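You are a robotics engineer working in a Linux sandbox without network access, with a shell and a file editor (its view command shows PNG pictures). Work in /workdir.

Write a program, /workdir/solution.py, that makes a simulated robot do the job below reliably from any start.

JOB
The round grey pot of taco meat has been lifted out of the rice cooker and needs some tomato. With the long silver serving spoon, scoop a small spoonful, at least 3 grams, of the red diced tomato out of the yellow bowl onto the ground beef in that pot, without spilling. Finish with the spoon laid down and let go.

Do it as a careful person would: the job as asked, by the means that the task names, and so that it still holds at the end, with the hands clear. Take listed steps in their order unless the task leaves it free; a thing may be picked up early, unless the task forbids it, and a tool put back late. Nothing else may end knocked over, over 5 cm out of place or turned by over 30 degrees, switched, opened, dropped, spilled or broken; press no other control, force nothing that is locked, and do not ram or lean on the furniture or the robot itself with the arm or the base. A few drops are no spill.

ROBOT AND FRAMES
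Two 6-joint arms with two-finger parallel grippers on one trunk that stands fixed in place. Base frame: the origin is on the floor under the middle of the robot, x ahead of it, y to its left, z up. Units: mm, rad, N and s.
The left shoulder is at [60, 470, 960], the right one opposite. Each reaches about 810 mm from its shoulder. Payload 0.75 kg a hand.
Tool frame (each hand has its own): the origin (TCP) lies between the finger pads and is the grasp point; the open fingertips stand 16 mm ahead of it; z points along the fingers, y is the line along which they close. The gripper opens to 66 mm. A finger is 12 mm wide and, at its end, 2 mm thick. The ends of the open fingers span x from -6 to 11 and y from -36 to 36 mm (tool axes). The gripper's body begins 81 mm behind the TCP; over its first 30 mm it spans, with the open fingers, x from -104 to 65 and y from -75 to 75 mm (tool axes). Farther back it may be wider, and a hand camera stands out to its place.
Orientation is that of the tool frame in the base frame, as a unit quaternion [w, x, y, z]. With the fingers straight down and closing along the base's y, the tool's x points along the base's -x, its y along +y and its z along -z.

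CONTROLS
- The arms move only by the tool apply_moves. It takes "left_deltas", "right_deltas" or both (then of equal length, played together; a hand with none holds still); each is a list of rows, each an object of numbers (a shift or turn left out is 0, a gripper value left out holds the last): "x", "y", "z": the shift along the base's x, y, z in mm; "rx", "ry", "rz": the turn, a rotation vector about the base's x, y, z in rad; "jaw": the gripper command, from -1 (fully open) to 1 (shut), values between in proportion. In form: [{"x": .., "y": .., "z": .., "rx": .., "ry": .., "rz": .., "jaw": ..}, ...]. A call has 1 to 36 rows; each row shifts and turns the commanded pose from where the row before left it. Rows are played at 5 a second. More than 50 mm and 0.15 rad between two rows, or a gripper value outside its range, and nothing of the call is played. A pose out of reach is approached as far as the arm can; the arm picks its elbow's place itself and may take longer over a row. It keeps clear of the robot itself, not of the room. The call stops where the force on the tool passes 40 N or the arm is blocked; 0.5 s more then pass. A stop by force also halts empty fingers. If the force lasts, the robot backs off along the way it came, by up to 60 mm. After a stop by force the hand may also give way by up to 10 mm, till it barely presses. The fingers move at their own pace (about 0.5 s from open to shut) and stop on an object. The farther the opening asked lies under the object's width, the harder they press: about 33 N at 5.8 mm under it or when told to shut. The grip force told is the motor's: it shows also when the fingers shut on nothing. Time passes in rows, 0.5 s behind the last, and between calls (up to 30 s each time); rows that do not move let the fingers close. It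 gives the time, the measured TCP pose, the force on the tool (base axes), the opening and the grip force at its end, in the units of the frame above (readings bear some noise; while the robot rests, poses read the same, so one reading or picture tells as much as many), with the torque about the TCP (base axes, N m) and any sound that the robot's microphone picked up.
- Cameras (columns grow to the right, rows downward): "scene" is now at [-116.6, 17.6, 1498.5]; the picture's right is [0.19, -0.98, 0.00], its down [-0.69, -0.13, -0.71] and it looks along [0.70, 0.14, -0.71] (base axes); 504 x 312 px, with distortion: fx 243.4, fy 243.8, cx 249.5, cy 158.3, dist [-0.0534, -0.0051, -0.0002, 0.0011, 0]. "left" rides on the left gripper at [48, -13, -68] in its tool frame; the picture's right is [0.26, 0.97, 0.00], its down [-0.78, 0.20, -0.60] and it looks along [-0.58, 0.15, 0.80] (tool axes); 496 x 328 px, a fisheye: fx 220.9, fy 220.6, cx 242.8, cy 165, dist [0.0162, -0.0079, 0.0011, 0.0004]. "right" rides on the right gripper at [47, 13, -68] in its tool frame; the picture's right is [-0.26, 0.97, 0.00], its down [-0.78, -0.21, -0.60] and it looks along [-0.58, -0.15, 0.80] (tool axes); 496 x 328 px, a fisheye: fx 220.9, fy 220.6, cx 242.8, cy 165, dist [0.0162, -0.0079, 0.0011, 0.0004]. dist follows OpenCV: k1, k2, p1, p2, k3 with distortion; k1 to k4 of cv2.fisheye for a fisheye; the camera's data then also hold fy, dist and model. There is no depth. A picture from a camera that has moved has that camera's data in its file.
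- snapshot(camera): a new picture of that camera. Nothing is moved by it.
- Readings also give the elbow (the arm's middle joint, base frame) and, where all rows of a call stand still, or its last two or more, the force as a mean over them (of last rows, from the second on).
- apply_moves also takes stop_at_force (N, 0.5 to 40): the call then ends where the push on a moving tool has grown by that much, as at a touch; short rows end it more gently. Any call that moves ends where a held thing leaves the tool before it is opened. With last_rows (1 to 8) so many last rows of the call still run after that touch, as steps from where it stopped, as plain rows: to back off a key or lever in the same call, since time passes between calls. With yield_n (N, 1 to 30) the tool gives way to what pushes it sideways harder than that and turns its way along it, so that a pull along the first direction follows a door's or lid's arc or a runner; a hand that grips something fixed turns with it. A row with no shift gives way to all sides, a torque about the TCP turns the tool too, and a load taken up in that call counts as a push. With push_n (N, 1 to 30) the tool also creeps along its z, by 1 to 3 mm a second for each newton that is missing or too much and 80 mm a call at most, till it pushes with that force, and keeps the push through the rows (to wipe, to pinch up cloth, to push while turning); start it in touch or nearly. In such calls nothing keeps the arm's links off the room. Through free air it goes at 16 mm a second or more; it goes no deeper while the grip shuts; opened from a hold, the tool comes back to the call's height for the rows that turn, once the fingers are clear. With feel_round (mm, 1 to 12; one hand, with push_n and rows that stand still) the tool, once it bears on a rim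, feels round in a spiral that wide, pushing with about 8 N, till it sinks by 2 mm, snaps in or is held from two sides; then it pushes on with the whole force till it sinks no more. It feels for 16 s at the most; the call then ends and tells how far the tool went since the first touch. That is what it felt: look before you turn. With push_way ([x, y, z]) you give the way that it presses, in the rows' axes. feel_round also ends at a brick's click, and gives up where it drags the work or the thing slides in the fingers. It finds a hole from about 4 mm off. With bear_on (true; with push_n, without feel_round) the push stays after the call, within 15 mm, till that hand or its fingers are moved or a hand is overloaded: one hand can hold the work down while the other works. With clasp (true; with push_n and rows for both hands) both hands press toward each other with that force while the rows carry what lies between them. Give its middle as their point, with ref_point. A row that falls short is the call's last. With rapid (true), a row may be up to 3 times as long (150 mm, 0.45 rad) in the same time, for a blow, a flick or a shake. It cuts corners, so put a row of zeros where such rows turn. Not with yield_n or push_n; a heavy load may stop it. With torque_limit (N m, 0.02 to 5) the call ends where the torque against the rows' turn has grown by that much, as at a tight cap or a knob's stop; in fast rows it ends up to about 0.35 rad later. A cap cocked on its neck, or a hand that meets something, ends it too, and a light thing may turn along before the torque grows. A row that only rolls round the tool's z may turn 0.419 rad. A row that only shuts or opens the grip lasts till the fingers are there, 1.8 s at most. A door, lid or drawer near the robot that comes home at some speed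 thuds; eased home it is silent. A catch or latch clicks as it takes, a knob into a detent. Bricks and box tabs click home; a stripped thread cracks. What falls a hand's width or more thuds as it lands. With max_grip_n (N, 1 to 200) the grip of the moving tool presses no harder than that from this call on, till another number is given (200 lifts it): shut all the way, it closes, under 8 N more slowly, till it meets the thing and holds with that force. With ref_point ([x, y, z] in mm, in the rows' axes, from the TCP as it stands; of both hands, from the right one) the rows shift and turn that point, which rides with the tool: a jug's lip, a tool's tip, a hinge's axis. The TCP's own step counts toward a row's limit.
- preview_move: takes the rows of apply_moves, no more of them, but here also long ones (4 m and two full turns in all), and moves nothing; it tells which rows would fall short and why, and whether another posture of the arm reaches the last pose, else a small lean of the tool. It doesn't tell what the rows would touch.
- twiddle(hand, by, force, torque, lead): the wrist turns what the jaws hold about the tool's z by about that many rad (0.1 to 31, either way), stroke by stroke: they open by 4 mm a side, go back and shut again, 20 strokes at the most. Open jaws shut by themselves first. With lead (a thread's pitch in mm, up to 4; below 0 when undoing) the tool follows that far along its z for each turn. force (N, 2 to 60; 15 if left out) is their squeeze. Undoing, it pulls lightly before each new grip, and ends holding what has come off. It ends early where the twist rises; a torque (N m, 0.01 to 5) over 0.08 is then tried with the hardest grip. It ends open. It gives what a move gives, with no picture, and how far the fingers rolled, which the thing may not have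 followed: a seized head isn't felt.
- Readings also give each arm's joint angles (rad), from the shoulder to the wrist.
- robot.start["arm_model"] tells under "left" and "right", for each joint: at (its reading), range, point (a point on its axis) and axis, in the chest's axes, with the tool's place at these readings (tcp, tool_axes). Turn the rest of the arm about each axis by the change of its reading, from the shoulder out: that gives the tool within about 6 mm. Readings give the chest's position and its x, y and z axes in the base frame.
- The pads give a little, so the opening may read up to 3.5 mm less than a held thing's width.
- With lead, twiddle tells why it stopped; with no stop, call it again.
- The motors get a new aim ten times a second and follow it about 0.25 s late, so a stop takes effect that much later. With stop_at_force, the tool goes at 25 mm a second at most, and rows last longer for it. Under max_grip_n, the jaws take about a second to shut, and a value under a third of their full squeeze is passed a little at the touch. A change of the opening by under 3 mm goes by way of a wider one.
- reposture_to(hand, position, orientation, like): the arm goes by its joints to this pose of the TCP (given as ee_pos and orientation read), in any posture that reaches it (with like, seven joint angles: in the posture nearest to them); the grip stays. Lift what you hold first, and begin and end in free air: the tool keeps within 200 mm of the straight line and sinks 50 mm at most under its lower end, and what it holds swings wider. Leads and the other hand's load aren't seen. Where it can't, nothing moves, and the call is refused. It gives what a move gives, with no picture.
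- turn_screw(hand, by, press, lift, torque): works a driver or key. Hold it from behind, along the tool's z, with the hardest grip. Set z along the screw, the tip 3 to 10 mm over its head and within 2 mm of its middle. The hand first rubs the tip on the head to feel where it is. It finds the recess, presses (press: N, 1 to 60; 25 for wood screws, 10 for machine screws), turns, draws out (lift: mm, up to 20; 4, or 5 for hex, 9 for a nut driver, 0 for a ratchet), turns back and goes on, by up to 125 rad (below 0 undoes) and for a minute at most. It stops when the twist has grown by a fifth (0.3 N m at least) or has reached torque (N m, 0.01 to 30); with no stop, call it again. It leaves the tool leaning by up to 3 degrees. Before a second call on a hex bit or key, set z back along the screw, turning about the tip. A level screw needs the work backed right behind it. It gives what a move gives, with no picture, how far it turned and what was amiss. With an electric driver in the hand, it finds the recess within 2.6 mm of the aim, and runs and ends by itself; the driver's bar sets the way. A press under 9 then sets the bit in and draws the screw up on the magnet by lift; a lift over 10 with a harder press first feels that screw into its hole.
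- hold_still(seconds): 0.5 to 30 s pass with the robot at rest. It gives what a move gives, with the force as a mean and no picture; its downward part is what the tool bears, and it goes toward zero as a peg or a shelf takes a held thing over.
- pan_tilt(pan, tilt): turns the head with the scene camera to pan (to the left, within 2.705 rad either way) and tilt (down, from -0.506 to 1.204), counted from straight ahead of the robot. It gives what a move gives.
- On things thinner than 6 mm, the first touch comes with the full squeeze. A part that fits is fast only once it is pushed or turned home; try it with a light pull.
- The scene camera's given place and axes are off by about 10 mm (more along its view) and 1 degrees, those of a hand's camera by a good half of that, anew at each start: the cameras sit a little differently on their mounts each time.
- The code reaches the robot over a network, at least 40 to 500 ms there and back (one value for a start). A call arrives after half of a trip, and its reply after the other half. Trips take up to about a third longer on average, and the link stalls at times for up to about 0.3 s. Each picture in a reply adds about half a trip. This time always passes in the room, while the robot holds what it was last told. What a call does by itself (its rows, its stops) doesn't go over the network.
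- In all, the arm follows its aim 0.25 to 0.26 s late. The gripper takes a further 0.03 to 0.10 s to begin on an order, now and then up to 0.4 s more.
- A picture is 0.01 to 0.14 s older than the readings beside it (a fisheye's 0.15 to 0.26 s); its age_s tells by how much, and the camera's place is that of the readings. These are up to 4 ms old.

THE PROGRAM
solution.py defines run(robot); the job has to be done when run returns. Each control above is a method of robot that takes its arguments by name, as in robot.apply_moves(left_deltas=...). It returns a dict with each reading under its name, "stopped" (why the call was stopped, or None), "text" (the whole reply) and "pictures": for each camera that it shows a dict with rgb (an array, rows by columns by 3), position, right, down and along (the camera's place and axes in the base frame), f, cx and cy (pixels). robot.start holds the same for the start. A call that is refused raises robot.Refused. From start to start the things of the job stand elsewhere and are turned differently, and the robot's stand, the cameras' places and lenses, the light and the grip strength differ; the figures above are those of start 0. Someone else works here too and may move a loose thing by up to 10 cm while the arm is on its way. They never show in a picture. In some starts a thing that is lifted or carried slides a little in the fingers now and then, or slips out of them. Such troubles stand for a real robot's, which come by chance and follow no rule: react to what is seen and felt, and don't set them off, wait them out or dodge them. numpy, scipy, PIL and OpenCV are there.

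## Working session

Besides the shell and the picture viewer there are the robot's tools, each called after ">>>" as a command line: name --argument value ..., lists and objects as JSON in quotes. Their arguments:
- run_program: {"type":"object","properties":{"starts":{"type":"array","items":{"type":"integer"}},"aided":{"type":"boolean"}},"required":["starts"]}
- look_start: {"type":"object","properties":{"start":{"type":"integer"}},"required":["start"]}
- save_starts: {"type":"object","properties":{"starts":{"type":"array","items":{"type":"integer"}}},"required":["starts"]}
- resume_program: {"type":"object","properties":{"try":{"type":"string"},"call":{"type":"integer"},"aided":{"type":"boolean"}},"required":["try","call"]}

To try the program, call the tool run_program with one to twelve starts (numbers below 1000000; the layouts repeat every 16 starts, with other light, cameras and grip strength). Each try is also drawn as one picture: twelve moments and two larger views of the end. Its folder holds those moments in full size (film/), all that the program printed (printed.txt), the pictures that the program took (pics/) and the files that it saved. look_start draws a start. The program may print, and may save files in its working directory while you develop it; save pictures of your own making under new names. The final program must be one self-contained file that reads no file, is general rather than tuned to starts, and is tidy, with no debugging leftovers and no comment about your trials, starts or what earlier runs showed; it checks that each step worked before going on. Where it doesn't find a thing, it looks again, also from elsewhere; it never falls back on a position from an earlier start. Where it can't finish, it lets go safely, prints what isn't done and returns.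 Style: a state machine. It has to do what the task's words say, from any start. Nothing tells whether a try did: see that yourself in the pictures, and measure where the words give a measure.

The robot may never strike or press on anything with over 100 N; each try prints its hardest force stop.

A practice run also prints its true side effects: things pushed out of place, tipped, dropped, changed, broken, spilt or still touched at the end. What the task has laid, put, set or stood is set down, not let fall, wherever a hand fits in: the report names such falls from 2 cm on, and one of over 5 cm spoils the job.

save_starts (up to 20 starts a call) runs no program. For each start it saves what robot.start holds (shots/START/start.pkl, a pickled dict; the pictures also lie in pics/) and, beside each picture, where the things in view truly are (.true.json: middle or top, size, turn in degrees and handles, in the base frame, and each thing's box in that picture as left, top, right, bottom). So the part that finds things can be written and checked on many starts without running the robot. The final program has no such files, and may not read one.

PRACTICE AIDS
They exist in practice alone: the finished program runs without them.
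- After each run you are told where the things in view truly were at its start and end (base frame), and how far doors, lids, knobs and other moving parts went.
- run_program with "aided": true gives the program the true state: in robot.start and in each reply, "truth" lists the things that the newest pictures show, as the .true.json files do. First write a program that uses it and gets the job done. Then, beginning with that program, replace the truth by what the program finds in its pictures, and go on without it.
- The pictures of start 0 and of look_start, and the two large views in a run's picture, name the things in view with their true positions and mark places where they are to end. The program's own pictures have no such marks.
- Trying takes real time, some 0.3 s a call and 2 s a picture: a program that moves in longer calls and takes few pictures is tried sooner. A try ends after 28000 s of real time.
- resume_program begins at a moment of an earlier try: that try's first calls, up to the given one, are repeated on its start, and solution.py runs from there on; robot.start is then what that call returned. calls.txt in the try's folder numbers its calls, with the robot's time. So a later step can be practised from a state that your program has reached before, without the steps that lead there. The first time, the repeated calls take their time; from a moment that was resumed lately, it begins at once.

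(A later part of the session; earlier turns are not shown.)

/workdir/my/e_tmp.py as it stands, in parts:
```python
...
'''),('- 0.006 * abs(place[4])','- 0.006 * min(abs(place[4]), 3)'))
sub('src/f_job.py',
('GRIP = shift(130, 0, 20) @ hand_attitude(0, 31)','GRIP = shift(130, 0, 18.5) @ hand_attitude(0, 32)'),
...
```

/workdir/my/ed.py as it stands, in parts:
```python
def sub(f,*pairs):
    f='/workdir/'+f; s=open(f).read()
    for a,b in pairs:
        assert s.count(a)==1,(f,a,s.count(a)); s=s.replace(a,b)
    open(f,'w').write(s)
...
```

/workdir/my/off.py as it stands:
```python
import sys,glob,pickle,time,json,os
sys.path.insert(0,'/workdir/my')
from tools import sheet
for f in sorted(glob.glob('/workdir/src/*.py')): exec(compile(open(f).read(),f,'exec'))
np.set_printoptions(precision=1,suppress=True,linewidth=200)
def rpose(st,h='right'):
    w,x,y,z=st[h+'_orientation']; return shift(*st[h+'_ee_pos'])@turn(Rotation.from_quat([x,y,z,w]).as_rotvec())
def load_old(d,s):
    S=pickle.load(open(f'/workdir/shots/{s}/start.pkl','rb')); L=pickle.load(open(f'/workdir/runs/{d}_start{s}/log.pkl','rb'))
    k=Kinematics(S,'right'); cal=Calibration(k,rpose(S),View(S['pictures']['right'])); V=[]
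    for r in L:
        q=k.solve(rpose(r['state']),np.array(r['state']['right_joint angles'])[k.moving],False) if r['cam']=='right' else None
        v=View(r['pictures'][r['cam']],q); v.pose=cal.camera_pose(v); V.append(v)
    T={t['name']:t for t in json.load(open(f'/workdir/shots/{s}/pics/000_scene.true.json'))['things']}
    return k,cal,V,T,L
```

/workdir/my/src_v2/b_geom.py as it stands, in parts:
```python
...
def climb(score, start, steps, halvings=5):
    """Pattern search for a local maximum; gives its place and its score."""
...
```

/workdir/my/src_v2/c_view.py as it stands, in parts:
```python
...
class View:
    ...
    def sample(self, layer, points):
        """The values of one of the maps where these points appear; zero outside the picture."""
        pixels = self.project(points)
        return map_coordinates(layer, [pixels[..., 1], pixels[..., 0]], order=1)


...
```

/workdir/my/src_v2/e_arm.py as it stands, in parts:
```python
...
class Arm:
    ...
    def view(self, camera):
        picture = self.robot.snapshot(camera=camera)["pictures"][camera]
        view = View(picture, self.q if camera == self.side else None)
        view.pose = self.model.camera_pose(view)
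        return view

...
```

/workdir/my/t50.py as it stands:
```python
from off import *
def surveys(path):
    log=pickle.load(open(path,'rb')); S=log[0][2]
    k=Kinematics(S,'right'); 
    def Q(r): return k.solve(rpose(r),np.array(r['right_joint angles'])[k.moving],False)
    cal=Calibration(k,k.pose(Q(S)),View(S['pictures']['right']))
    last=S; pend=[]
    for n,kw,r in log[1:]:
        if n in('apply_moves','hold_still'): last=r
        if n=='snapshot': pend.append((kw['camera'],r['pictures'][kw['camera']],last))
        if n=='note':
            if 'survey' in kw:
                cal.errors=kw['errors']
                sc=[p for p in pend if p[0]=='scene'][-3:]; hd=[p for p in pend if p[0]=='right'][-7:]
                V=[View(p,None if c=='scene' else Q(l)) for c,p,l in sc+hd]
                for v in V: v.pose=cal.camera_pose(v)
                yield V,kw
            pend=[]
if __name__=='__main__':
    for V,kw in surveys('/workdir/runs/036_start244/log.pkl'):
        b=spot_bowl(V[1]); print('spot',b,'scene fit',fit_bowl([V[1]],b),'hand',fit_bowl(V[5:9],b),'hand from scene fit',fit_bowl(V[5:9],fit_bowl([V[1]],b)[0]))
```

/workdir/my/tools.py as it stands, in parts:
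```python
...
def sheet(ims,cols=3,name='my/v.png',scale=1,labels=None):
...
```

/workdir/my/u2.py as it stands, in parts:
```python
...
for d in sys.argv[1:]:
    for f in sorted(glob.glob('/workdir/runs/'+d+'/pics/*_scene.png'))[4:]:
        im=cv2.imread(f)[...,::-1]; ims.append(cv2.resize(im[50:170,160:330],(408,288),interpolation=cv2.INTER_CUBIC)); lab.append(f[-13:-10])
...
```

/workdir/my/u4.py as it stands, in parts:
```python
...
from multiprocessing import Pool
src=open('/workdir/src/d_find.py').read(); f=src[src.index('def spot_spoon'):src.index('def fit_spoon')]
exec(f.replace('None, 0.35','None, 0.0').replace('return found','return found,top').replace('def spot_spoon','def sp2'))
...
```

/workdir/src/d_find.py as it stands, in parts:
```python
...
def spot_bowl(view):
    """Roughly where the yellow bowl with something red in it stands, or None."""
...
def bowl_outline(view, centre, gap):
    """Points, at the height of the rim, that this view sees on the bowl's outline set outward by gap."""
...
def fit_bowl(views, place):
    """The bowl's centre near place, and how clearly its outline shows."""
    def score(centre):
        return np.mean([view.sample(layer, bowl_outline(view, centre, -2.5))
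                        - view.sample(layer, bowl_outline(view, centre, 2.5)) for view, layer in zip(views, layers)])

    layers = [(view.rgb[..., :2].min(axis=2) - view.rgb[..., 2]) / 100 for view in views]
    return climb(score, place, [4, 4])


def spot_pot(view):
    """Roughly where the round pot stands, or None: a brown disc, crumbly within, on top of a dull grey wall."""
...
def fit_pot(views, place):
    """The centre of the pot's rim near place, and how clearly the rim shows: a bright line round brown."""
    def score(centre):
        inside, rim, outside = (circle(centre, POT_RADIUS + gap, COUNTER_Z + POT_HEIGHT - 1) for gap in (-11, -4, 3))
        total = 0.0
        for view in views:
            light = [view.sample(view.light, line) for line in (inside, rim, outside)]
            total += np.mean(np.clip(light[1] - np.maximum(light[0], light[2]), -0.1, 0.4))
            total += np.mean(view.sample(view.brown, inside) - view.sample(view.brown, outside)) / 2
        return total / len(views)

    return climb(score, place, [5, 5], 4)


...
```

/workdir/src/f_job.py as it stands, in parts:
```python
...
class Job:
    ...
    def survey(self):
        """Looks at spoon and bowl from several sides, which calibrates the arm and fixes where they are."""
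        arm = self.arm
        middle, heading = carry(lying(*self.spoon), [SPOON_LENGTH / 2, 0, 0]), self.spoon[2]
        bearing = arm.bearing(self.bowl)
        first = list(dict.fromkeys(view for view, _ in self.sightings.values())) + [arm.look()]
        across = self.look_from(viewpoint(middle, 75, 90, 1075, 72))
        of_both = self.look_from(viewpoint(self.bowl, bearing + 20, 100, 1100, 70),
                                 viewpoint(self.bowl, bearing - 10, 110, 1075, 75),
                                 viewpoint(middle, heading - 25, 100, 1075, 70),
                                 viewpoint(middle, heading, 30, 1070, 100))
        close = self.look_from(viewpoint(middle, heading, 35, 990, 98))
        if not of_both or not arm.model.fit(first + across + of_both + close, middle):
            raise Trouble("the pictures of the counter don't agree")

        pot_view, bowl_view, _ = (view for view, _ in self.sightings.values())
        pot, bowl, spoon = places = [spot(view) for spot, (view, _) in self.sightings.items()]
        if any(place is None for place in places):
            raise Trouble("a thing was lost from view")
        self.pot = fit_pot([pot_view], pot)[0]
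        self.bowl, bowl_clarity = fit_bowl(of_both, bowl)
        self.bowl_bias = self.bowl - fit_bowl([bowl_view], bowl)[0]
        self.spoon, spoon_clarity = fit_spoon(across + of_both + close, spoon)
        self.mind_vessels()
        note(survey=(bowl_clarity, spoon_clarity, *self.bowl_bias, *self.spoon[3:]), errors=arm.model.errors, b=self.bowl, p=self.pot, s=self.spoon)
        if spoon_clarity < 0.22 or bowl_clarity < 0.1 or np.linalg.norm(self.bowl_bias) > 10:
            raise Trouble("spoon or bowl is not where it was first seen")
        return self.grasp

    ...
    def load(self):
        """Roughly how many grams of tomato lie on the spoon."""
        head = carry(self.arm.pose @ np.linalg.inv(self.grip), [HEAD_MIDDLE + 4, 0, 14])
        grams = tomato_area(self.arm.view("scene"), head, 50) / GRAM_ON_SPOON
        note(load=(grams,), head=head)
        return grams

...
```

```bash
cd /workdir/my && cat > t51.py <<'EOF'
from t50 import *
import multiprocessing as mp
def fb(views,place,steps,h):
    layers=[(view.rgb[..., :2].min(axis=2) - view.rgb[..., 2]) / 100 for view in views]
    def score(c): return np.mean([v.sample(l,bowl_outline(v,c,-2.5))-v.sample(l,bowl_outline(v,c,2.5)) for v,l in zip(views,layers)])
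    return climb(score,place,[steps]*2,h)
def one(p):
    out=[]
    try:
      for V,kw in surveys(p):
        if kw['survey'][1]<0.22 or len(V)<10: continue
        b=spot_bowl(V[1])
        if b is None: continue
        s=fit_bowl([V[1]],b)[0]; h,c=fit_bowl(V[5:9],s)
        seeds=[s+r*np.array([np.cos(a),np.sin(a)]) for r in (16,24) for a in np.arange(8)*np.pi/4]
        cap=[[np.linalg.norm(fb([V[1]],x,st,hv)[0]-s)<1.5 for x in seeds] for st,hv in((4,5),(8,6))]
        p0=spot_pot(V[0]); ps=fit_pot([V[0]],p0)[0]
        pc=[np.linalg.norm(fit_pot([V[0]],x-s+ps)[0]-ps)<3 for x in seeds]
        out.append((p.split('/')[3],b-s,np.linalg.norm(h-kw['b']),c,np.sum(np.reshape(cap,(4,8)),1),p0-ps,np.sum(np.reshape(pc,(2,8)),1)))
        break
    except Exception as e: pass
    return out
with mp.Pool(4) as P: R=sum(P.map(one,sorted(glob.glob('/workdir/runs/03[0-9]*/log.pkl')+glob.glob('/workdir/runs/02[89]*/log.pkl'))),[])
for r in R: print(r[0],r[1],'%.1f %.2f'%r[2:4],*r[4:])
EOF
python t51.py
```

```text
028_start18 [ 8.2 -2. ] 0.0 0.46 [8 7 8 8] [3.1 1.2] [8 7]
028_start22 [11.5 -1. ] 0.0 0.39 [8 8 8 8] [ 1.9 -3.8] [8 6]
028_start26 [ 8.8 -0.8] 0.0 0.67 [8 8 8 8] [ 1.9 -2.5] [8 7]
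028_start27 [10.  0.] 0.0 0.62 [8 8 8 8] [1.9 0. ] [8 8]
028_start28 [ 8.8 -1. ] 0.0 0.48 [8 8 8 8] [ 4.4 -4.4] [8 7]
028_start29 [-16.    5.2] 0.0 0.39 [8 8 8 8] [0.6 0. ] [8 7]
028_start30 [8.8 0. ] 0.0 0.46 [8 7 8 8] [3.8 0. ] [8 8]
028_start31 [11.  0.] 0.0 0.53 [8 8 8 8] [ 0.6 -1.9] [8 8]
029_start17 [-15.5   2.5] 0.0 0.44 [8 8 8 8] [ 3.1 -1.9] [8 8]
029_start18 [11.2 -1. ] 0.0 0.46 [8 8 8 8] [2.5 0.6] [8 8]
029_start21 [ 7.8 -1. ] 0.0 0.50 [8 8 8 8] [ 3.1 -2.5] [8 8]
029_start22 [11.8 -1.2] 0.0 0.39 [8 8 8 8] [ 3.8 -1.2] [8 7]
030_start17 [11.  -0.8] 0.0 0.44 [8 8 8 8] [ 2.5 -3.1] [8 7]
030_start18 [8.5 0. ] 0.0 0.47 [8 8 8 8] [ 3.8 -2.5] [8 7]
030_start21 [10.8  0.2] 0.0 0.46 [8 8 8 8] [ 0.6 -3.1] [8 8]
030_start22 [8.5 2. ] 0.0 0.40 [8 8 8 8] [ 0.6 -1.9] [8 8]
031_start19 [-18.8   1.5] 0.0 0.33 [8 8 8 8] [3.8 0.6] [8 8]
031_start20 [10. -1.] 0.0 0.49 [8 7 8 8] [-1.2 -3.8] [7 8]
031_start21 [10.8 -1. ] 0.0 0.48 [8 8 8 8] [ 1.2 -4.4] [8 8]
031_start22 [12.  1.] 0.0 0.40 [8 8 8 8] [ 3.1 -1.9] [8 6]
031_start26 [10.  -0.8] 0.0 0.65 [8 8 8 8] [2.5 0. ] [8 7]
033_start212 [10.2 -0.5] 0.0 0.37 [8 8 8 8] [0.  1.9] [8 5]
033_start213 [10.5  0.5] 0.0 0.54 [8 8 8 8] [ 2.5 -1.9] [8 7]
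033_start214 [-13.8   2.8] 0.0 0.41 [8 8 8 8] [ 0.6 -0.6] [8 8]
033_start215 [11.8 -1.8] 0.0 0.44 [8 8 8 8] [ 3.8 -3.8] [8 8]
033_start217 [ 9.8 -1. ] 0.0 0.41 [8 8 8 8] [ 1.9 -2.5] [8 5]
033_start233 [-24.8   2.5] 0.0 0.33 [8 8 8 8] [-1.2 -1.9] [8 7]
033_start249 [-25.    5.2] 0.0 0.20 [8 7 8 8] [ 0.6 -4.4] [7 6]
034_start217 [ 9.  -1.8] 0.0 0.39 [8 8 8 8] [ 1.2 -3.8] [8 7]
034_start218 [10.5 -0.2] 0.0 0.50 [8 7 8 8] [ 1.9 -4.4] [8 7]
034_start220 [ 9.  -0.5] 0.0 0.43 [8 7 8 8] [ 4.4 -2.5] [8 7]
034_start227 [-14.5   4.2] 0.0 0.53 [8 8 8 8] [ 4.4 -1.2] [8 8]
036_start241 [11.5 -0.8] 0.0 0.50 [8 8 8 8] [ 2.5 -1.2] [8 8]
036_start242 [11.8  1.2] 0.0 0.51 [8 8 8 8] [ 1.9 -1.2] [8 7]
036_start244 [10.8 -0.8] 0.0 0.47 [8 8 8 8] [ 3.1 -2.5] [8 8]
036_start246 [-18.2   3.2] 0.0 0.34 [8 8 8 8] [ 3.1 -1.9] [8 8]
```

```bash
cd /workdir/my && python - <<'EOF'
from ed import *
sub('src/f_job.py',
('''        self.bowl, bowl_clarity = fit_bowl(of_both, bowl)
        self.bowl_bias = self.bowl - fit_bowl([bowl_view], bowl)[0]
''','''        bowl = fit_bowl([bowl_view], bowl)[0]
        self.bowl, bowl_clarity = fit_bowl(of_both, bowl)
        self.bowl_bias = self.bowl - bowl
'''))
sub('src/d_find.py',('climb(score, place, [4, 4])','climb(score, place, [8, 8], 6)'),('climb(score, place, [5, 5], 4)','climb(score, place, [10, 10])'))
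EOF
python t51.py | awk '{print}' | cut -c1-90 | awk '{n++; print}' | tail -36 | cut -d']' -f2- | tr '\n' ';'; cd /workdir && ./mkfinal.sh && cp solution.py my/final_v3.py && rm -rf my/src_v3 && cp -r src my/src_v3
```

```text
 0.0 0.46 [8 7 8 8] [3.1 1.2] [8 8]; 0.0 0.39 [8 8 8 8] [ 1.9 -3.8] [8 8]; 0.0 0.67 [8 8 8 8] [ 1.9 -2.5] [8 8]; 0.0 0.62 [8 8 8 8] [1.9 0. ] [8 8]; 0.0 0.48 [8 8 8 8] [ 4.4 -4.4] [8 8]; 0.0 0.39 [8 8 8 8] [0.6 0. ] [8 8]; 0.0 0.46 [8 7 8 8] [3.8 0. ] [8 8]; 0.0 0.53 [8 8 8 8] [ 0.6 -1.9] [8 8]; 0.0 0.44 [8 8 8 8] [ 3.1 -1.9] [8 8]; 0.0 0.46 [8 8 8 8] [2.5 0.6] [8 8]; 0.0 0.50 [8 8 8 8] [ 3.1 -2.5] [8 8]; 0.0 0.39 [8 8 8 8] [ 3.8 -1.2] [8 8]; 0.0 0.44 [8 8 8 8] [ 2.5 -3.1] [8 8]; 0.0 0.47 [8 8 8 8] [ 3.8 -2.5] [8 8]; 0.0 0.46 [8 8 8 8] [ 0.6 -3.1] [8 8]; 0.0 0.40 [8 8 8 8] [ 0.6 -1.9] [8 8]; 0.0 0.33 [8 8 8 8] [3.8 0.6] [8 8]; 0.0 0.49 [8 7 8 8] [-1.2 -3.8] [7 7]; 0.0 0.48 [8 8 8 8] [ 1.2 -4.4] [8 8]; 0.0 0.40 [8 8 8 8] [ 3.1 -1.9] [8 8]; 0.0 0.65 [8 8 8 8] [2.5 0. ] [8 8]; 0.0 0.37 [8 8 8 8] [0.  1.9] [8 6]; 0.0 0.54 [8 8 8 8] [ 2.5 -1.9] [8 8]; 0.0 0.41 [8 8 8 8] [ 0.6 -0.6] [8 8]; 0.0 0.44 [8 8 8 8] [ 3.8 -3.8] [8 8]; 0.0 0.41 [8 8 8 8] [ 1.9 -2.5] [8 7]; 0.0 0.33 [8 8 8 8] [-1.2 -1.9] [8 8]; 0.0 0.20 [8 7 8 8] [ 0.6 -4.4] [8 7]; 0.0 0.39 [8 8 8 8] [ 1.2 -3.8] [8 7]; 0.0 0.50 [8 7 8 8] [ 1.9 -4.4] [8 7]; 0.0 0.43 [8 7 8 8] [ 4.4 -2.5] [8 8]; 0.0 0.53 [8 8 8 8] [ 4.4 -1.2] [8 8]; 0.0 0.50 [8 8 8 8] [ 2.5 -1.2] [8 8]; 0.0 0.51 [8 8 8 8] [ 1.9 -1.2] [8 8]; 0.0 0.47 [8 8 8 8] [ 3.1 -2.5] [8 8]; 0.0 0.34 [8 8 8 8] [ 3.1 -1.9] [8 8];longest line 119
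1012 solution.py
b6f99d47620bbac8950ef3e5a137033e  solution.py
```

>>> run_program --starts '[2004,2005,2006,2007,2008,2009,2010,2011,2012,2013,2014,2015]'

```text
start 2004: the program ran to its end; ended at 152 s after 77 calls; force stops 0; side effects: none; picture: runs/037_start2004/film.png
truly, at the start (base frame, mm): serving spoon middle [440.0, -193.0, 910.0], turned 0.0 degrees; tomato bowl middle [620.0, -230.0, 926.0], turned -90.0 degrees; inner pot middle [612.0, 31.0, 962.0], turned 178.0 degrees
truly, at the end (base frame, mm): serving spoon middle [439.0, -169.0, 910.0], turned 0.0 degrees; tomato bowl middle [620.0, -230.0, 926.0], turned -90.0 degrees; inner pot middle [612.0, 31.0, 962.0], turned 178.0 degrees; small bowl middle [670.0, 395.0, 920.0], turned -90.0 degrees
truly, parts that move: linen drawer slides from 0 (shut) to 340 (open) mm: 0 at the start, 0 to 0 on the way, 0 at the end; packet drawer slides from 0 (shut) to 340 (open) mm: 0 at the start, 0 to 0 on the way, 0 at the end; lid release button slides from 0 (shut) to 4 (open) mm: -0 at the start, -0 to -0 on the way, -0 at the end; rice cooker lid turns from 0 (shut) to 91 (open) degrees: 91 at the start, 91 to 91 on the way, 91 at the end; cook button slides from 0 (shut) to 2 (open) mm: -0 at the start, -0 to -0 on the way, -0 at the end; warm button slides from 0 (shut) to 2 (open) mm: -0 at the start, -0 to -0 on the way, -0 at the end; black air fryer heat dial turns from 0 (shut) to 240 (open) degrees: 0 at the start, 0 to 0 on the way, 0 at the end; orange air fryer timer dial turns from 0 (shut) to 240 (open) degrees: 0 at the start, 0 to 0 on the way, 0 at the end
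Done: 4.4 g of tomato or more is on the beef, and the spoon lies on the counter.

start 2005: the program ran to its end; ended at 149 s after 71 calls; force stops 0; side effects: none; picture: runs/037_start2005/film.png
truly, at the start (base frame, mm): serving spoon middle [440.0, -143.0, 910.0], turned 0.0 degrees; tomato bowl middle [620.0, -180.0, 926.0], turned -90.0 degrees; inner pot middle [612.0, 15.0, 962.0], turned 178.0 degrees
truly, at the end (base frame, mm): serving spoon middle [441.0, -118.0, 910.0], turned 0.0 degrees; tomato bowl middle [620.0, -180.0, 926.0], turned -90.0 degrees; inner pot middle [612.0, 15.0, 962.0], turned 178.0 degrees; small bowl middle [670.0, 445.0, 920.0], turned -90.0 degrees
truly, parts that move: linen drawer slides from 0 (shut) to 340 (open) mm: 0 at the start, 0 to 0 on the way, 0 at the end; packet drawer slides from 0 (shut) to 340 (open) mm: 0 at the start, 0 to 0 on the way, 0 at the end; lid release button slides from 0 (shut) to 4 (open) mm: -0 at the start, -0 to -0 on the way, -0 at the end; cook button slides from 0 (shut) to 2 (open) mm: -0 at the start, -0 to -0 on the way, -0 at the end; warm button slides from 0 (shut) to 2 (open) mm: -0 at the start, -0 to -0 on the way, -0 at the end; black air fryer heat dial turns from 0 (shut) to 240 (open) degrees: 0 at the start, 0 to 0 on the way, 0 at the end; rice cooker lid turns from 0 (shut) to 91 (open) degrees: 91 at the start, 91 to 91 on the way, 91 at the end
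Done: 3.2 g of tomato or more is on the beef, and the spoon lies on the counter.

start 2006: the program ran to its end; ended at 146 s after 74 calls; force stops 0; side effects: none; picture: runs/037_start2006/film.png
truly, at the start (base frame, mm): serving spoon middle [390.0, -193.0, 910.0], turned 0.0 degrees; tomato bowl middle [570.0, -230.0, 926.0], turned -90.0 degrees; inner pot middle [550.0, -30.0, 962.0], turned 172.0 degrees; small bowl middle [620.0, 395.0, 920.0], turned -90.0 degrees; taco shell middle [652.0, 523.0, 932.0], turned 4.0 degrees; taco shell middle [652.0, 595.0, 932.0], turned 1.0 degrees; taco platter middle [652.0, 595.0, 907.0], turned -89.0 degrees; taco shell middle [652.0, 667.0, 932.0], turned -2.0 degrees; utensil drawer middle [496.0, 356.0, 742.0], slid to 0.0 (shut 0.0, open 340.0)
truly, at the end (base frame, mm): serving spoon middle [394.0, -161.0, 910.0], turned 0.0 degrees; tomato bowl middle [570.0, -230.0, 926.0], turned -90.0 degrees; inner pot middle [550.0, -30.0, 962.0], turned 172.0 degrees; small bowl middle [620.0, 395.0, 920.0], turned -90.0 degrees; taco shell middle [652.0, 523.0, 932.0], turned 4.0 degrees
truly, parts that move: utensil drawer slides from 0 (shut) to 340 (open) mm: 0 at the start, 0 to 0 on the way, 0 at the end; packet drawer slides from 0 (shut) to 340 (open) mm: 0 at the start, 0 to 0 on the way, 0 at the end; linen drawer slides from 0 (shut) to 340 (open) mm: 0 at the start, 0 to 0 on the way, 0 at the end; lid release button slides from 0 (shut) to 4 (open) mm: -0 at the start, -0 to -0 on the way, -0 at the end; cook button slides from 0 (shut) to 2 (open) mm: -0 at the start, -0 to -0 on the way, -0 at the end; warm button slides from 0 (shut) to 2 (open) mm: -0 at the start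, -0 to -0 on the way, -0 at the end; black air fryer heat dial turns from 0 (shut) to 240 (open) degrees: 0 at the start, 0 to 0 on the way, 0 at the end; rice cooker lid turns from 0 (shut) to 91 (open) degrees: 91 at the start, 91 to 91 on the way, 91 at the end
Done: 5.8 g of tomato or more is on the beef, and the spoon lies on the counter.

start 2007: the program ran to its end; ended at 154 s after 74 calls; force stops 0; side effects: none; picture: runs/037_start2007/film.png
truly, at the start (base frame, mm): serving spoon middle [340.0, -143.0, 910.0], turned 0.0 degrees; tomato bowl middle [520.0, -180.0, 926.0], turned -90.0 degrees; inner pot middle [506.0, 5.0, 962.0], turned 93.0 degrees; small bowl middle [570.0, 445.0, 920.0], turned -90.0 degrees; taco shell middle [602.0, 573.0, 932.0], turned 4.0 degrees; taco shell middle [602.0, 645.0, 932.0], turned 1.0 degrees; taco platter middle [602.0, 645.0, 907.0], turned -89.0 degrees; utensil drawer middle [446.0, 406.0, 742.0], slid to 0.0 (shut 0.0, open 340.0); measuring jug middle [772.0, 491.0, 973.0], turned 110.0 degrees; cook button middle [710.0, -121.0, 963.0], slid to -0.0 (shut 0.0, open 2.0); linen drawer middle [446.0, -16.0, 742.0], slid to 0.0 (shut 0.0, open 340.0); lid release button middle [685.0, 30.0, 1028.0], slid to -0.0 (shut 0.0, open 4.0); potato wedge bag middle [708.0, 221.0, 920.0]
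truly, at the end (base frame, mm): serving spoon middle [336.0, -120.0, 910.0], turned 2.0 degrees; tomato bowl middle [519.0, -179.0, 926.0], turned -90.0 degrees; inner pot middle [506.0, 5.0, 962.0], turned 93.0 degrees; black air fryer plug middle [540.0, -638.0, 1062.0], turned 180.0 degrees; small bowl middle [570.0, 445.0, 920.0], turned -90.0 degrees; taco shell middle [602.0, 573.0, 932.0], turned 4.0 degrees; cooking spoon middle [655.0, -365.0, 915.0], turned 68.0 degrees; utensil drawer middle [446.0, 406.0, 742.0], slid to 0.0 (shut 0.0, open 340.0); packet drawer middle [446.0, -439.0, 742.0], slid to 0.0 (shut 0.0, open 340.0)
truly, parts that move: utensil drawer slides from 0 (shut) to 340 (open) mm: 0 at the start, 0 to 0 on the way, 0 at the end; cook button slides from 0 (shut) to 2 (open) mm: -0 at the start, -0 to -0 on the way, -0 at the end; linen drawer slides from 0 (shut) to 340 (open) mm: 0 at the start, 0 to 0 on the way, 0 at the end; lid release button slides from 0 (shut) to 4 (open) mm: -0 at the start, -0 to -0 on the way, -0 at the end; packet drawer slides from 0 (shut) to 340 (open) mm: 0 at the start, 0 to 0 on the way, 0 at the end; rice cooker lid turns from 0 (shut) to 91 (open) degrees: 91 at the start, 91 to 91 on the way, 91 at the end; warm button slides from 0 (shut) to 2 (open) mm: -0 at the start, -0 to -0 on the way, -0 at the end; black air fryer heat dial turns from 0 (shut) to 240 (open) degrees: 0 at the start, 0 to 0 on the way, 0 at the end
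Done: 6.2 g of tomato or more is on the beef, and the spoon lies on the counter.

start 2008: the program ran to its end; ended at 420 s after 334 calls; force stops 0; side effects: none; picture: runs/037_start2008/film.png
truly, at the start (base frame, mm): serving spoon middle [340.0, -143.0, 910.0], turned 0.0 degrees; tomato bowl middle [520.0, -180.0, 926.0], turned -90.0 degrees; inner pot middle [507.0, 12.0, 962.0], turned 179.0 degrees; lid release button middle [685.0, 30.0, 1028.0], slid to -0.0 (shut 0.0, open 4.0); linen drawer middle [446.0, -16.0, 742.0], slid to 0.0 (shut 0.0, open 340.0); cook button middle [710.0, -121.0, 963.0], slid to -0.0 (shut 0.0, open 2.0)
truly, at the end (base frame, mm): serving spoon middle [459.0, -249.0, 950.0], turned 38.0 degrees; tomato bowl middle [520.0, -180.0, 926.0], turned -89.0 degrees; inner pot middle [507.0, 12.0, 962.0], turned 179.0 degrees; black air fryer plug middle [540.0, -638.0, 1062.0], turned 180.0 degrees; small bowl middle [570.0, 445.0, 920.0], turned -90.0 degrees; taco shell middle [602.0, 573.0, 932.0], turned 4.0 degrees; cooking spoon middle [655.0, -365.0, 915.0], turned 68.0 degrees; utensil drawer middle [446.0, 406.0, 742.0], slid to 0.0 (shut 0.0, open 340.0); packet drawer middle [446.0, -439.0, 742.0], slid to 0.0 (shut 0.0, open 340.0)
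truly, parts that move: lid release button slides from 0 (shut) to 4 (open) mm: -0 at the start, -0 to -0 on the way, -0 at the end; linen drawer slides from 0 (shut) to 340 (open) mm: 0 at the start, 0 to 0 on the way, 0 at the end; cook button slides from 0 (shut) to 2 (open) mm: -0 at the start, -0 to -0 on the way, -0 at the end; utensil drawer slides from 0 (shut) to 340 (open) mm: 0 at the start, 0 to 0 on the way, 0 at the end; packet drawer slides from 0 (shut) to 340 (open) mm: 0 at the start, 0 to 0 on the way, 0 at the end; warm button slides from 0 (shut) to 2 (open) mm: -0 at the start, -0 to -0 on the way, -0 at the end; rice cooker lid turns from 0 (shut) to 91 (open) degrees: 91 at the start, 91 to 91 on the way, 91 at the end; black air fryer heat dial turns from 0 (shut) to 240 (open) degrees: 0 at the start, 0 to 0 on the way, 0 at the end
scoop: the spoon sits badly in the fingers
grasp: the spoon has been moved
lift: the spoon is not held by the edges of its handle
survey: spoon or bowl is not where it was first seen
survey: spoon or bowl is not where it was first seen
survey: spoon or bowl is not where it was first seen
survey: spoon or bowl is not where it was first seen
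survey: spoon or bowl is not where it was first seen
survey: spoon or bowl is not where it was first seen
survey: spoon or bowl is not where it was first seen
Not done: a spoonful of tomato is not seen on the beef.
Not done: the spoon is not seen laid down on the counter.

start 2009: the program ran to its end; ended at 133 s after 78 calls; force stops 0; side effects: none; picture: runs/037_start2009/film.png
truly, at the start (base frame, mm): serving spoon middle [440.0, -143.0, 910.0], turned 0.0 degrees; tomato bowl middle [620.0, -180.0, 926.0], turned -90.0 degrees; inner pot middle [604.0, 61.0, 962.0], turned 86.0 degrees
truly, at the end (base frame, mm): serving spoon middle [417.0, -119.0, 908.0], turned 1.0 degrees; tomato bowl middle [620.0, -182.0, 926.0], turned -92.0 degrees; inner pot middle [604.0, 61.0, 962.0], turned 86.0 degrees; small bowl middle [670.0, 445.0, 920.0], turned -90.0 degrees
truly, parts that move: packet drawer slides from 0 (shut) to 340 (open) mm: 0 at the start, 0 to 0 on the way, 0 at the end; linen drawer slides from 0 (shut) to 340 (open) mm: 0 at the start, 0 to 0 on the way, 0 at the end; lid release button slides from 0 (shut) to 4 (open) mm: -0 at the start, -0 to -0 on the way, -0 at the end; cook button slides from 0 (shut) to 2 (open) mm: -0 at the start, -0 to -0 on the way, -0 at the end; warm button slides from 0 (shut) to 2 (open) mm: -0 at the start, -0 to -0 on the way, -0 at the end; black air fryer heat dial turns from 0 (shut) to 240 (open) degrees: 0 at the start, 0 to 0 on the way, 0 at the end; rice cooker lid turns from 0 (shut) to 91 (open) degrees: 91 at the start, 91 to 91 on the way, 91 at the end
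Done: 6.1 g of tomato or more is on the beef, and the spoon lies on the counter.

start 2010: the program ran to its end; ended at 157 s after 74 calls; force stops 0; side effects: none; picture: runs/037_start2010/film.png
truly, at the start (base frame, mm): serving spoon middle [390.0, -143.0, 910.0], turned 0.0 degrees; tomato bowl middle [570.0, -180.0, 926.0], turned -90.0 degrees; inner pot middle [564.0, 47.0, 962.0], turned 180.0 degrees
truly, at the end (base frame, mm): serving spoon middle [390.0, -115.0, 910.0], turned -1.0 degrees; tomato bowl middle [569.0, -178.0, 926.0], turned -89.0 degrees; inner pot middle [564.0, 47.0, 962.0], turned 180.0 degrees; small bowl middle [620.0, 445.0, 920.0], turned -90.0 degrees
truly, parts that move: linen drawer slides from 0 (shut) to 340 (open) mm: 0 at the start, 0 to 0 on the way, 0 at the end; packet drawer slides from 0 (shut) to 340 (open) mm: 0 at the start, 0 to 0 on the way, 0 at the end; lid release button slides from 0 (shut) to 4 (open) mm: -0 at the start, -0 to -0 on the way, -0 at the end; rice cooker lid turns from 0 (shut) to 91 (open) degrees: 91 at the start, 91 to 91 on the way, 91 at the end; cook button slides from 0 (shut) to 2 (open) mm: -0 at the start, -0 to -0 on the way, -0 at the end; warm button slides from 0 (shut) to 2 (open) mm: -0 at the start, -0 to -0 on the way, -0 at the end; black air fryer heat dial turns from 0 (shut) to 240 (open) degrees: 0 at the start, 0 to 0 on the way, 0 at the end
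Done: 4.1 g of tomato or more is on the beef, and the spoon lies on the counter.

start 2011: the program ran to its end; ended at 138 s after 76 calls; force stops 0; side effects: none; picture: runs/037_start2011/film.png
truly, at the start (base frame, mm): serving spoon middle [440.0, -193.0, 910.0], turned 0.0 degrees; tomato bowl middle [620.0, -230.0, 926.0], turned -90.0 degrees; inner pot middle [602.0, 6.0, 962.0], turned -84.0 degrees
truly, at the end (base frame, mm): serving spoon middle [441.0, -166.0, 910.0], turned 0.0 degrees; tomato bowl middle [620.0, -230.0, 926.0], turned -90.0 degrees; inner pot middle [602.0, 6.0, 962.0], turned -84.0 degrees; small bowl middle [670.0, 395.0, 920.0], turned -90.0 degrees; black air fryer plug middle [640.0, -688.0, 1062.0], turned 180.0 degrees
truly, parts that move: linen drawer slides from 0 (shut) to 340 (open) mm: 0 at the start, 0 to 0 on the way, 0 at the end; packet drawer slides from 0 (shut) to 340 (open) mm: 0 at the start, 0 to 0 on the way, 0 at the end; lid release button slides from 0 (shut) to 4 (open) mm: -0 at the start, -0 to -0 on the way, -0 at the end; cook button slides from 0 (shut) to 2 (open) mm: -0 at the start, -0 to -0 on the way, -0 at the end; warm button slides from 0 (shut) to 2 (open) mm: -0 at the start, -0 to -0 on the way, -0 at the end; black air fryer heat dial turns from 0 (shut) to 240 (open) degrees: 0 at the start, 0 to 0 on the way, 0 at the end; rice cooker lid turns from 0 (shut) to 91 (open) degrees: 91 at the start, 91 to 91 on the way, 91 at the end
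Done: 3.9 g of tomato or more is on the beef, and the spoon lies on the counter.

start 2012: the program ran to its end; ended at 149 s after 81 calls; force stops 0; side effects: none; picture: runs/037_start2012/film.png
truly, at the start (base frame, mm): serving spoon middle [440.0, -143.0, 910.0], turned 0.0 degrees; tomato bowl middle [620.0, -180.0, 926.0], turned -90.0 degrees; inner pot middle [598.0, 48.0, 962.0], turned -173.0 degrees
truly, at the end (base frame, mm): serving spoon middle [422.0, -115.0, 909.0], turned 2.0 degrees; tomato bowl middle [620.0, -181.0, 926.0], turned -90.0 degrees; inner pot middle [598.0, 48.0, 962.0], turned -173.0 degrees; small bowl middle [670.0, 445.0, 920.0], turned -90.0 degrees
truly, parts that move: packet drawer slides from 0 (shut) to 340 (open) mm: 0 at the start, 0 to 0 on the way, 0 at the end; linen drawer slides from 0 (shut) to 340 (open) mm: 0 at the start, 0 to 0 on the way, 0 at the end; lid release button slides from 0 (shut) to 4 (open) mm: -0 at the start, -0 to -0 on the way, -0 at the end; cook button slides from 0 (shut) to 2 (open) mm: -0 at the start, -0 to -0 on the way, -0 at the end; warm button slides from 0 (shut) to 2 (open) mm: -0 at the start, -0 to -0 on the way, -0 at the end; black air fryer heat dial turns from 0 (shut) to 240 (open) degrees: 0 at the start, 0 to 0 on the way, 0 at the end; rice cooker lid turns from 0 (shut) to 91 (open) degrees: 91 at the start, 91 to 91 on the way, 91 at the end
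lay_down: the spoon did not come down to the counter
Done: 3.6 g of tomato or more is on the beef, and the spoon lies on the counter.

start 2013: the program ran to its end; ended at 141 s after 74 calls; force stops 0; side effects: none; picture: runs/037_start2013/film.png
truly, at the start (base frame, mm): serving spoon middle [340.0, -143.0, 910.0], turned 0.0 degrees; tomato bowl middle [520.0, -180.0, 926.0], turned -90.0 degrees; inner pot middle [510.0, 31.0, 962.0], turned 89.0 degrees; lid release button middle [685.0, 30.0, 1028.0], slid to -0.0 (shut 0.0, open 4.0); linen drawer middle [446.0, -16.0, 742.0], slid to 0.0 (shut 0.0, open 340.0)
truly, at the end (base frame, mm): serving spoon middle [341.0, -116.0, 910.0], turned 0.0 degrees; tomato bowl middle [520.0, -180.0, 926.0], turned -90.0 degrees; inner pot middle [510.0, 31.0, 962.0], turned 89.0 degrees; black air fryer plug middle [540.0, -638.0, 1062.0], turned 180.0 degrees; small bowl middle [570.0, 445.0, 920.0], turned -90.0 degrees; taco shell middle [602.0, 573.0, 932.0], turned 4.0 degrees; cooking spoon middle [655.0, -365.0, 915.0], turned 68.0 degrees; utensil drawer middle [446.0, 406.0, 742.0], slid to 0.0 (shut 0.0, open 340.0)
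truly, parts that move: lid release button slides from 0 (shut) to 4 (open) mm: -0 at the start, -0 to -0 on the way, -0 at the end; linen drawer slides from 0 (shut) to 340 (open) mm: 0 at the start, 0 to 0 on the way, 0 at the end; utensil drawer slides from 0 (shut) to 340 (open) mm: 0 at the start, 0 to 0 on the way, 0 at the end; packet drawer slides from 0 (shut) to 340 (open) mm: 0 at the start, 0 to 0 on the way, 0 at the end; cook button slides from 0 (shut) to 2 (open) mm: -0 at the start, -0 to -0 on the way, -0 at the end; warm button slides from 0 (shut) to 2 (open) mm: -0 at the start, -0 to -0 on the way, -0 at the end; rice cooker lid turns from 0 (shut) to 91 (open) degrees: 91 at the start, 91 to 91 on the way, 91 at the end; black air fryer heat dial turns from 0 (shut) to 240 (open) degrees: 0 at the start, 0 to 0 on the way, 0 at the end
Done: 6.3 g of tomato or more is on the beef, and the spoon lies on the counter.

start 2014: the program ran to its end; ended at 135 s after 68 calls; force stops 0; side effects: none; picture: runs/037_start2014/film.png
truly, at the start (base frame, mm): serving spoon middle [440.0, -143.0, 910.0], turned 0.0 degrees; tomato bowl middle [620.0, -180.0, 926.0], turned -90.0 degrees; inner pot middle [596.0, 29.0, 962.0], turned -80.0 degrees
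truly, at the end (base frame, mm): serving spoon middle [440.0, -116.0, 910.0], turned 0.0 degrees; tomato bowl middle [620.0, -180.0, 926.0], turned -90.0 degrees; inner pot middle [596.0, 29.0, 962.0], turned -80.0 degrees; small bowl middle [670.0, 445.0, 920.0], turned -90.0 degrees
truly, parts that move: linen drawer slides from 0 (shut) to 340 (open) mm: 0 at the start, 0 to 0 on the way, 0 at the end; packet drawer slides from 0 (shut) to 340 (open) mm: 0 at the start, 0 to 0 on the way, 0 at the end; lid release button slides from 0 (shut) to 4 (open) mm: -0 at the start, -0 to -0 on the way, -0 at the end; cook button slides from 0 (shut) to 2 (open) mm: -0 at the start, -0 to -0 on the way, -0 at the end; warm button slides from 0 (shut) to 2 (open) mm: -0 at the start, -0 to -0 on the way, -0 at the end; black air fryer heat dial turns from 0 (shut) to 240 (open) degrees: 0 at the start, 0 to 0 on the way, 0 at the end; rice cooker lid turns from 0 (shut) to 91 (open) degrees: 91 at the start, 91 to 91 on the way, 91 at the end
Done: 6.0 g of tomato or more is on the beef, and the spoon lies on the counter.

start 2015: the program ran to its end; ended at 136 s after 74 calls; force stops 0; side effects: none; picture: runs/037_start2015/film.png
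truly, at the start (base frame, mm): serving spoon middle [390.0, -193.0, 910.0], turned 0.0 degrees; tomato bowl middle [570.0, -230.0, 926.0], turned -90.0 degrees; inner pot middle [561.0, -33.0, 962.0], turned 2.0 degrees; small bowl middle [620.0, 395.0, 920.0], turned -90.0 degrees; taco shell middle [652.0, 523.0, 932.0], turned 4.0 degrees; taco shell middle [652.0, 595.0, 932.0], turned 1.0 degrees; taco platter middle [652.0, 595.0, 907.0], turned -89.0 degrees; taco shell middle [652.0, 667.0, 932.0], turned -2.0 degrees; utensil drawer middle [496.0, 356.0, 742.0], slid to 0.0 (shut 0.0, open 340.0)
truly, at the end (base frame, mm): serving spoon middle [391.0, -166.0, 910.0], turned 0.0 degrees; tomato bowl middle [569.0, -229.0, 926.0], turned -90.0 degrees; inner pot middle [561.0, -33.0, 962.0], turned 2.0 degrees; small bowl middle [620.0, 395.0, 920.0], turned -90.0 degrees; black air fryer plug middle [590.0, -688.0, 1062.0], turned -180.0 degrees; taco shell middle [652.0, 523.0, 932.0], turned 4.0 degrees
truly, parts that move: utensil drawer slides from 0 (shut) to 340 (open) mm: 0 at the start, 0 to 0 on the way, 0 at the end; packet drawer slides from 0 (shut) to 340 (open) mm: 0 at the start, 0 to 0 on the way, 0 at the end; linen drawer slides from 0 (shut) to 340 (open) mm: 0 at the start, 0 to 0 on the way, 0 at the end; lid release button slides from 0 (shut) to 4 (open) mm: -0 at the start, -0 to -0 on the way, -0 at the end; cook button slides from 0 (shut) to 2 (open) mm: -0 at the start, -0 to -0 on the way, -0 at the end; warm button slides from 0 (shut) to 2 (open) mm: -0 at the start, -0 to -0 on the way, -0 at the end; black air fryer heat dial turns from 0 (shut) to 240 (open) degrees: 0 at the start, 0 to 0 on the way, 0 at the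 end; rice cooker lid turns from 0 (shut) to 91 (open) degrees: 91 at the start, 91 to 91 on the way, 91 at the end
Done: 8.0 g of tomato or more is on the beef, and the spoon lies on the counter.
```

```bash
cd /workdir; awk '{printf "%s %s %s; ", $1,$2,substr($4,1,4)}' runs/037_start2008/calls.txt | cut -c1-2400; echo; ls runs/037_start2008/pics/*.png | head -70 | xargs -n1 basename | tr '\n' ' '; ls runs/037_start2008/film
```

```text
1 2.9 appl; 2 4.9 appl; 3 6.2 pan_; 4 7.2 hold; 5 7.3 snap; 6 7.5 snap; 7 7.6 snap; 8 10.1 hold; 9 10.2 snap; 10 13.4 appl; 11 14.4 hold; 12 14.5 snap; 13 16.0 appl; 14 17.0 hold; 15 17.1 snap; 16 18.8 appl; 17 19.8 hold; 18 19.9 snap; 19 21.9 appl; 20 23.0 hold; 21 23.1 snap; 22 24.9 appl; 23 26.0 hold; 24 26.1 snap; 25 27.3 appl; 26 28.4 hold; 27 28.5 snap; 28 34.5 appl; 29 36.5 appl; 30 37.5 hold; 31 37.6 snap; 32 40.1 appl; 33 40.9 appl; 34 42.0 hold; 35 42.0 snap; 36 43.1 appl; 37 44.1 appl; 38 45.5 appl; 39 49.9 appl; 40 52.2 appl; 41 55.5 appl; 42 55.5 snap; 43 55.7 snap; 44 61.3 appl; 45 62.4 hold; 46 64.4 appl; 47 69.0 appl; 48 72.2 appl; 49 73.9 appl; 50 74.7 appl; 51 76.1 appl; 52 77.5 appl; 53 79.7 appl; 54 80.5 appl; 55 82.5 appl; 56 85.0 appl; 57 85.1 snap; 58 85.3 snap; 59 85.4 snap; 60 88.7 hold; 61 88.8 snap; 62 91.9 appl; 63 93.0 hold; 64 93.0 snap; 65 94.7 appl; 66 95.8 hold; 67 95.8 snap; 68 97.5 appl; 69 98.6 hold; 70 98.6 snap; 71 100.8 appl; 72 101.8 hold; 73 101.9 snap; 74 103.8 appl; 75 104.8 hold; 76 104.9 snap; 77 106.2 appl; 78 107.2 hold; 79 107.3 snap; 80 112.8 appl; 81 114.8 appl; 82 115.9 hold; 83 116.0 snap; 84 117.2 hold; 85 118.4 appl; 86 120.0 appl; 87 120.8 appl; 88 122.8 appl; 89 125.2 appl; 90 125.3 snap; 91 125.4 snap; 92 125.6 snap; 93 128.3 hold; 94 128.4 snap; 95 131.5 appl; 96 132.6 hold; 97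 132.6 snap; 98 134.1 appl; 99 135.2 hold; 100 135.2 snap; 101 136.9 appl; 102 138.0 hold; 103 138.0 snap; 104 140.1 appl; 105 141.2 hold; 106 141.2 snap; 107 143.2 appl; 108 144.3 hold; 109 144.3 snap; 110 145.6 appl; 111 146.6 hold; 112 146.7 snap; 113 152.9 appl; 114 154.7 appl; 115 155.7 hold; 116 155.8 snap; 117 158.3 appl; 118 159.2 appl; 119 160.3 hold; 120 160.4 snap; 121 161.6 appl; 122 162.6 appl; 123 163.9 appl; 124 168.5 appl; 125 170.9 appl; 126 172.0 hold; 127 174.2 appl; 128 175.0 appl; 129 177.2 appl; 130 177.2 snap; 131 177.4 snap; 132 177.5 snap; 133 180.1 hold; 134 180.2 snap; 135 183.2 appl; 136 184.3 hold; 137 184.4 snap; 138 185.8 appl; 139 186.9 hold; 140 187.0 snap; 141 188.6 appl; 142 189.7 hold; 143 189.7 snap; 144 191.0 appl; 145 192.1 hold; 146 192.1 snap; 147 194.2 appl; 148 195.3 hold; 149 195.3 snap; 150 196.6 appl; 151 197.6 hold; 152 197.7 snap; 153 203.4 hold; 154 204.6 appl; 155 205.8 appl; 156 206.6 appl; 157 208.6 appl; 158 210.5 appl; 159 210.6 snap; 160 210.7 snap; 161 210.9 snap; 162 213.8

000_left.png 000_right.png 000_scene.png 006_scene.png 007_scene.png 008_scene.png 010_right.png 014_right.png 017_right.png 021_right.png 024_right.png 028_right.png 031_right.png 036_right.png 041_right.png 050_scene.png 051_scene.png 069_scene.png 070_scene.png 071_scene.png 073_right.png 077_right.png 080_right.png 084_right.png 087_right.png 091_right.png 094_right.png 099_right.png 107_scene.png 108_scene.png 109_scene.png 111_right.png 115_right.png 118_right.png 121_right.png 125_right.png 128_right.png 131_right.png 136_right.png 140_right.png 152_scene.png 153_scene.png 154_scene.png 156_right.png 159_right.png 163_right.png 166_right.png 169_right.png 172_right.png 176_right.png 184_scene.png 185_scene.png 186_scene.png 188_right.png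 191_right.png 194_right.png 198_right.png 201_right.png 204_right.png 207_right.png 215_scene.png 216_scene.png 217_scene.png 219_right.png 222_right.png 225_right.png 228_right.png 232_right.png 235_right.png 238_right.png 00_0s.png
01_34s.png
02_75s.png
03_113s.png
04_162s.png
05_211s.png
06_259s.png
07_279s.png
08_313s.png
09_348s.png
10_383s.png
11_420s.png
```

View /workdir/runs/037_start2008/film.png

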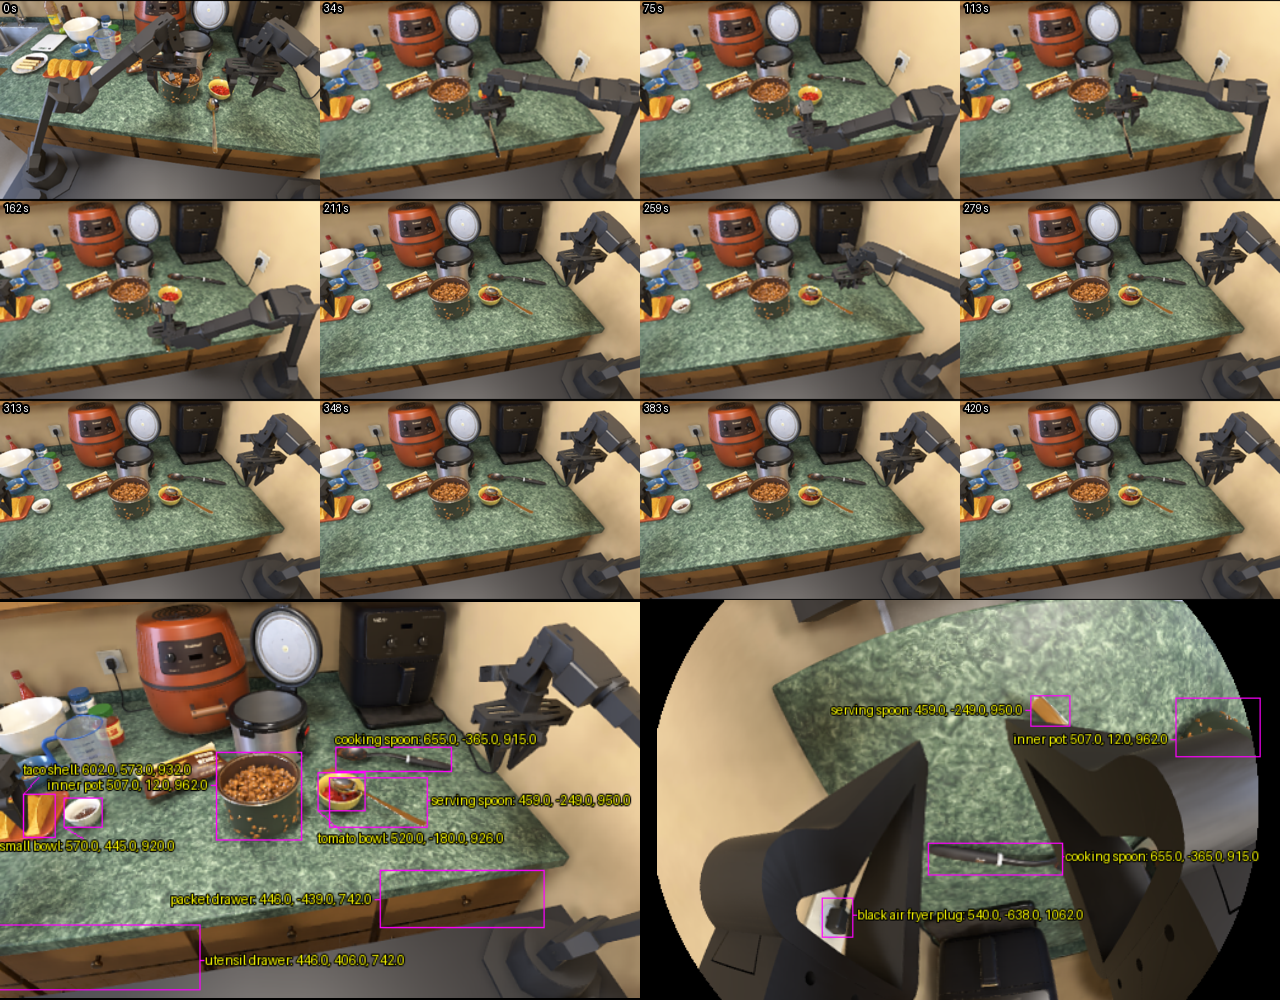

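```bash
cd /workdir/my && cat tools.py | head -30; cat > t52.py <<'EOF'
from off import *
ims=[];lab=[]
for d in ['035_start1003','037_start2008','036_start241','036_start242','036_start246']:
    fs=sorted(glob.glob('/workdir/runs/'+d+'/pics/*_scene.png'))
    f=[f for f in fs if abs(json.load(open(f[:-4]+'.json'))['along'][1]+0.11)<0.02][-1]
    im=cv2.imread(f)[...,::-1]; ims.append(cv2.resize(im[70:200,170:350],(540,390),interpolation=cv2.INTER_CUBIC)); lab.append(d)
sheet(ims,3,labels=lab); os.replace('v.png','v_a.png')
ims=[cv2.imread('/workdir/runs/037_start2008/pics/%d_right.png'%i)[...,::-1] for i in (159,163,166,169,172,176)]
sheet(ims,3,labels=list('abcdef'))
EOF
python t52.py
```

```text
import sys; sys.path.insert(0,'/workdir/my')
from base import *
def sheet(ims,cols=3,name='my/v.png',scale=1,labels=None):
    ims=[cv2.resize(np.ascontiguousarray(i),None,fx=scale,fy=scale,interpolation=cv2.INTER_CUBIC if scale>1 else cv2.INTER_AREA) for i in ims]
    ims=[np.dstack([i]*3) if i.ndim==2 else i for i in ims]
    H=max(i.shape[0] for i in ims); W=max(i.shape[1] for i in ims); rows=-(-len(ims)//cols)
    out=np.zeros((rows*H,cols*W,3),np.uint8)
    for k,i in enumerate(ims):
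        cv2.putText(i,str(labels[k] if labels else k),(3,14),0,0.5,(255,255,0),1)
        out[k//cols*H:k//cols*H+i.shape[0],k%cols*W:k%cols*W+i.shape[1]]=i
    cv2.imwrite('/workdir/'+name,out[...,::-1])
class Cam:
    def __init__(s,pic):
        s.rgb=pic['rgb']; s.p=np.array(pic['position'],float)
        s.R=Rot.from_matrix(np.array([pic['right'],pic['down'],pic['along']]).T).as_matrix()
        s.f=np.array([pic['f'],pic.get('fy',pic['f'])]); s.c=np.array([pic['cx'],pic['cy']]); s.k=np.array(pic['dist'],float); s.fish=pic['model']=='fisheye'
    def proj_local(s,v):
        x,y,z=v[...,0],v[...,1],v[...,2]; k=s.k
        if s.fish:
            r=np.hypot(x,y)+1e-9; t=np.arctan2(r,z); t2=t*t; g=t*(1+t2*(k[0]+t2*(k[1]+t2*(k[2]+t2*k[3]))))/r
            u=np.stack([x*g,y*g],-1)
        else:
            z=np.maximum(z,1e-3); x=x/z;y=y/z; r2=np.minimum(x*x+y*y,3.0); g=1+r2*(k[0]+r2*(k[1]+r2*k[4]))
            u=np.stack([x*g+2*k[2]*x*y+k[3]*(r2+2*x*x),y*g+k[2]*(r2+2*y*y)+2*k[3]*x*y],-1)
        return u*s.f+s.c
    def proj(s,P): return s.proj_local((np.asarray(P,float)-s.p)@s.R)
    def rays_local(s,uv):
        u=(np.asarray(uv,float)-s.c)/s.f; k=s.k
        if s.fish:
            d=np.linalg.norm(u,axis=-1)+1e-9; t=d.copy()
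```

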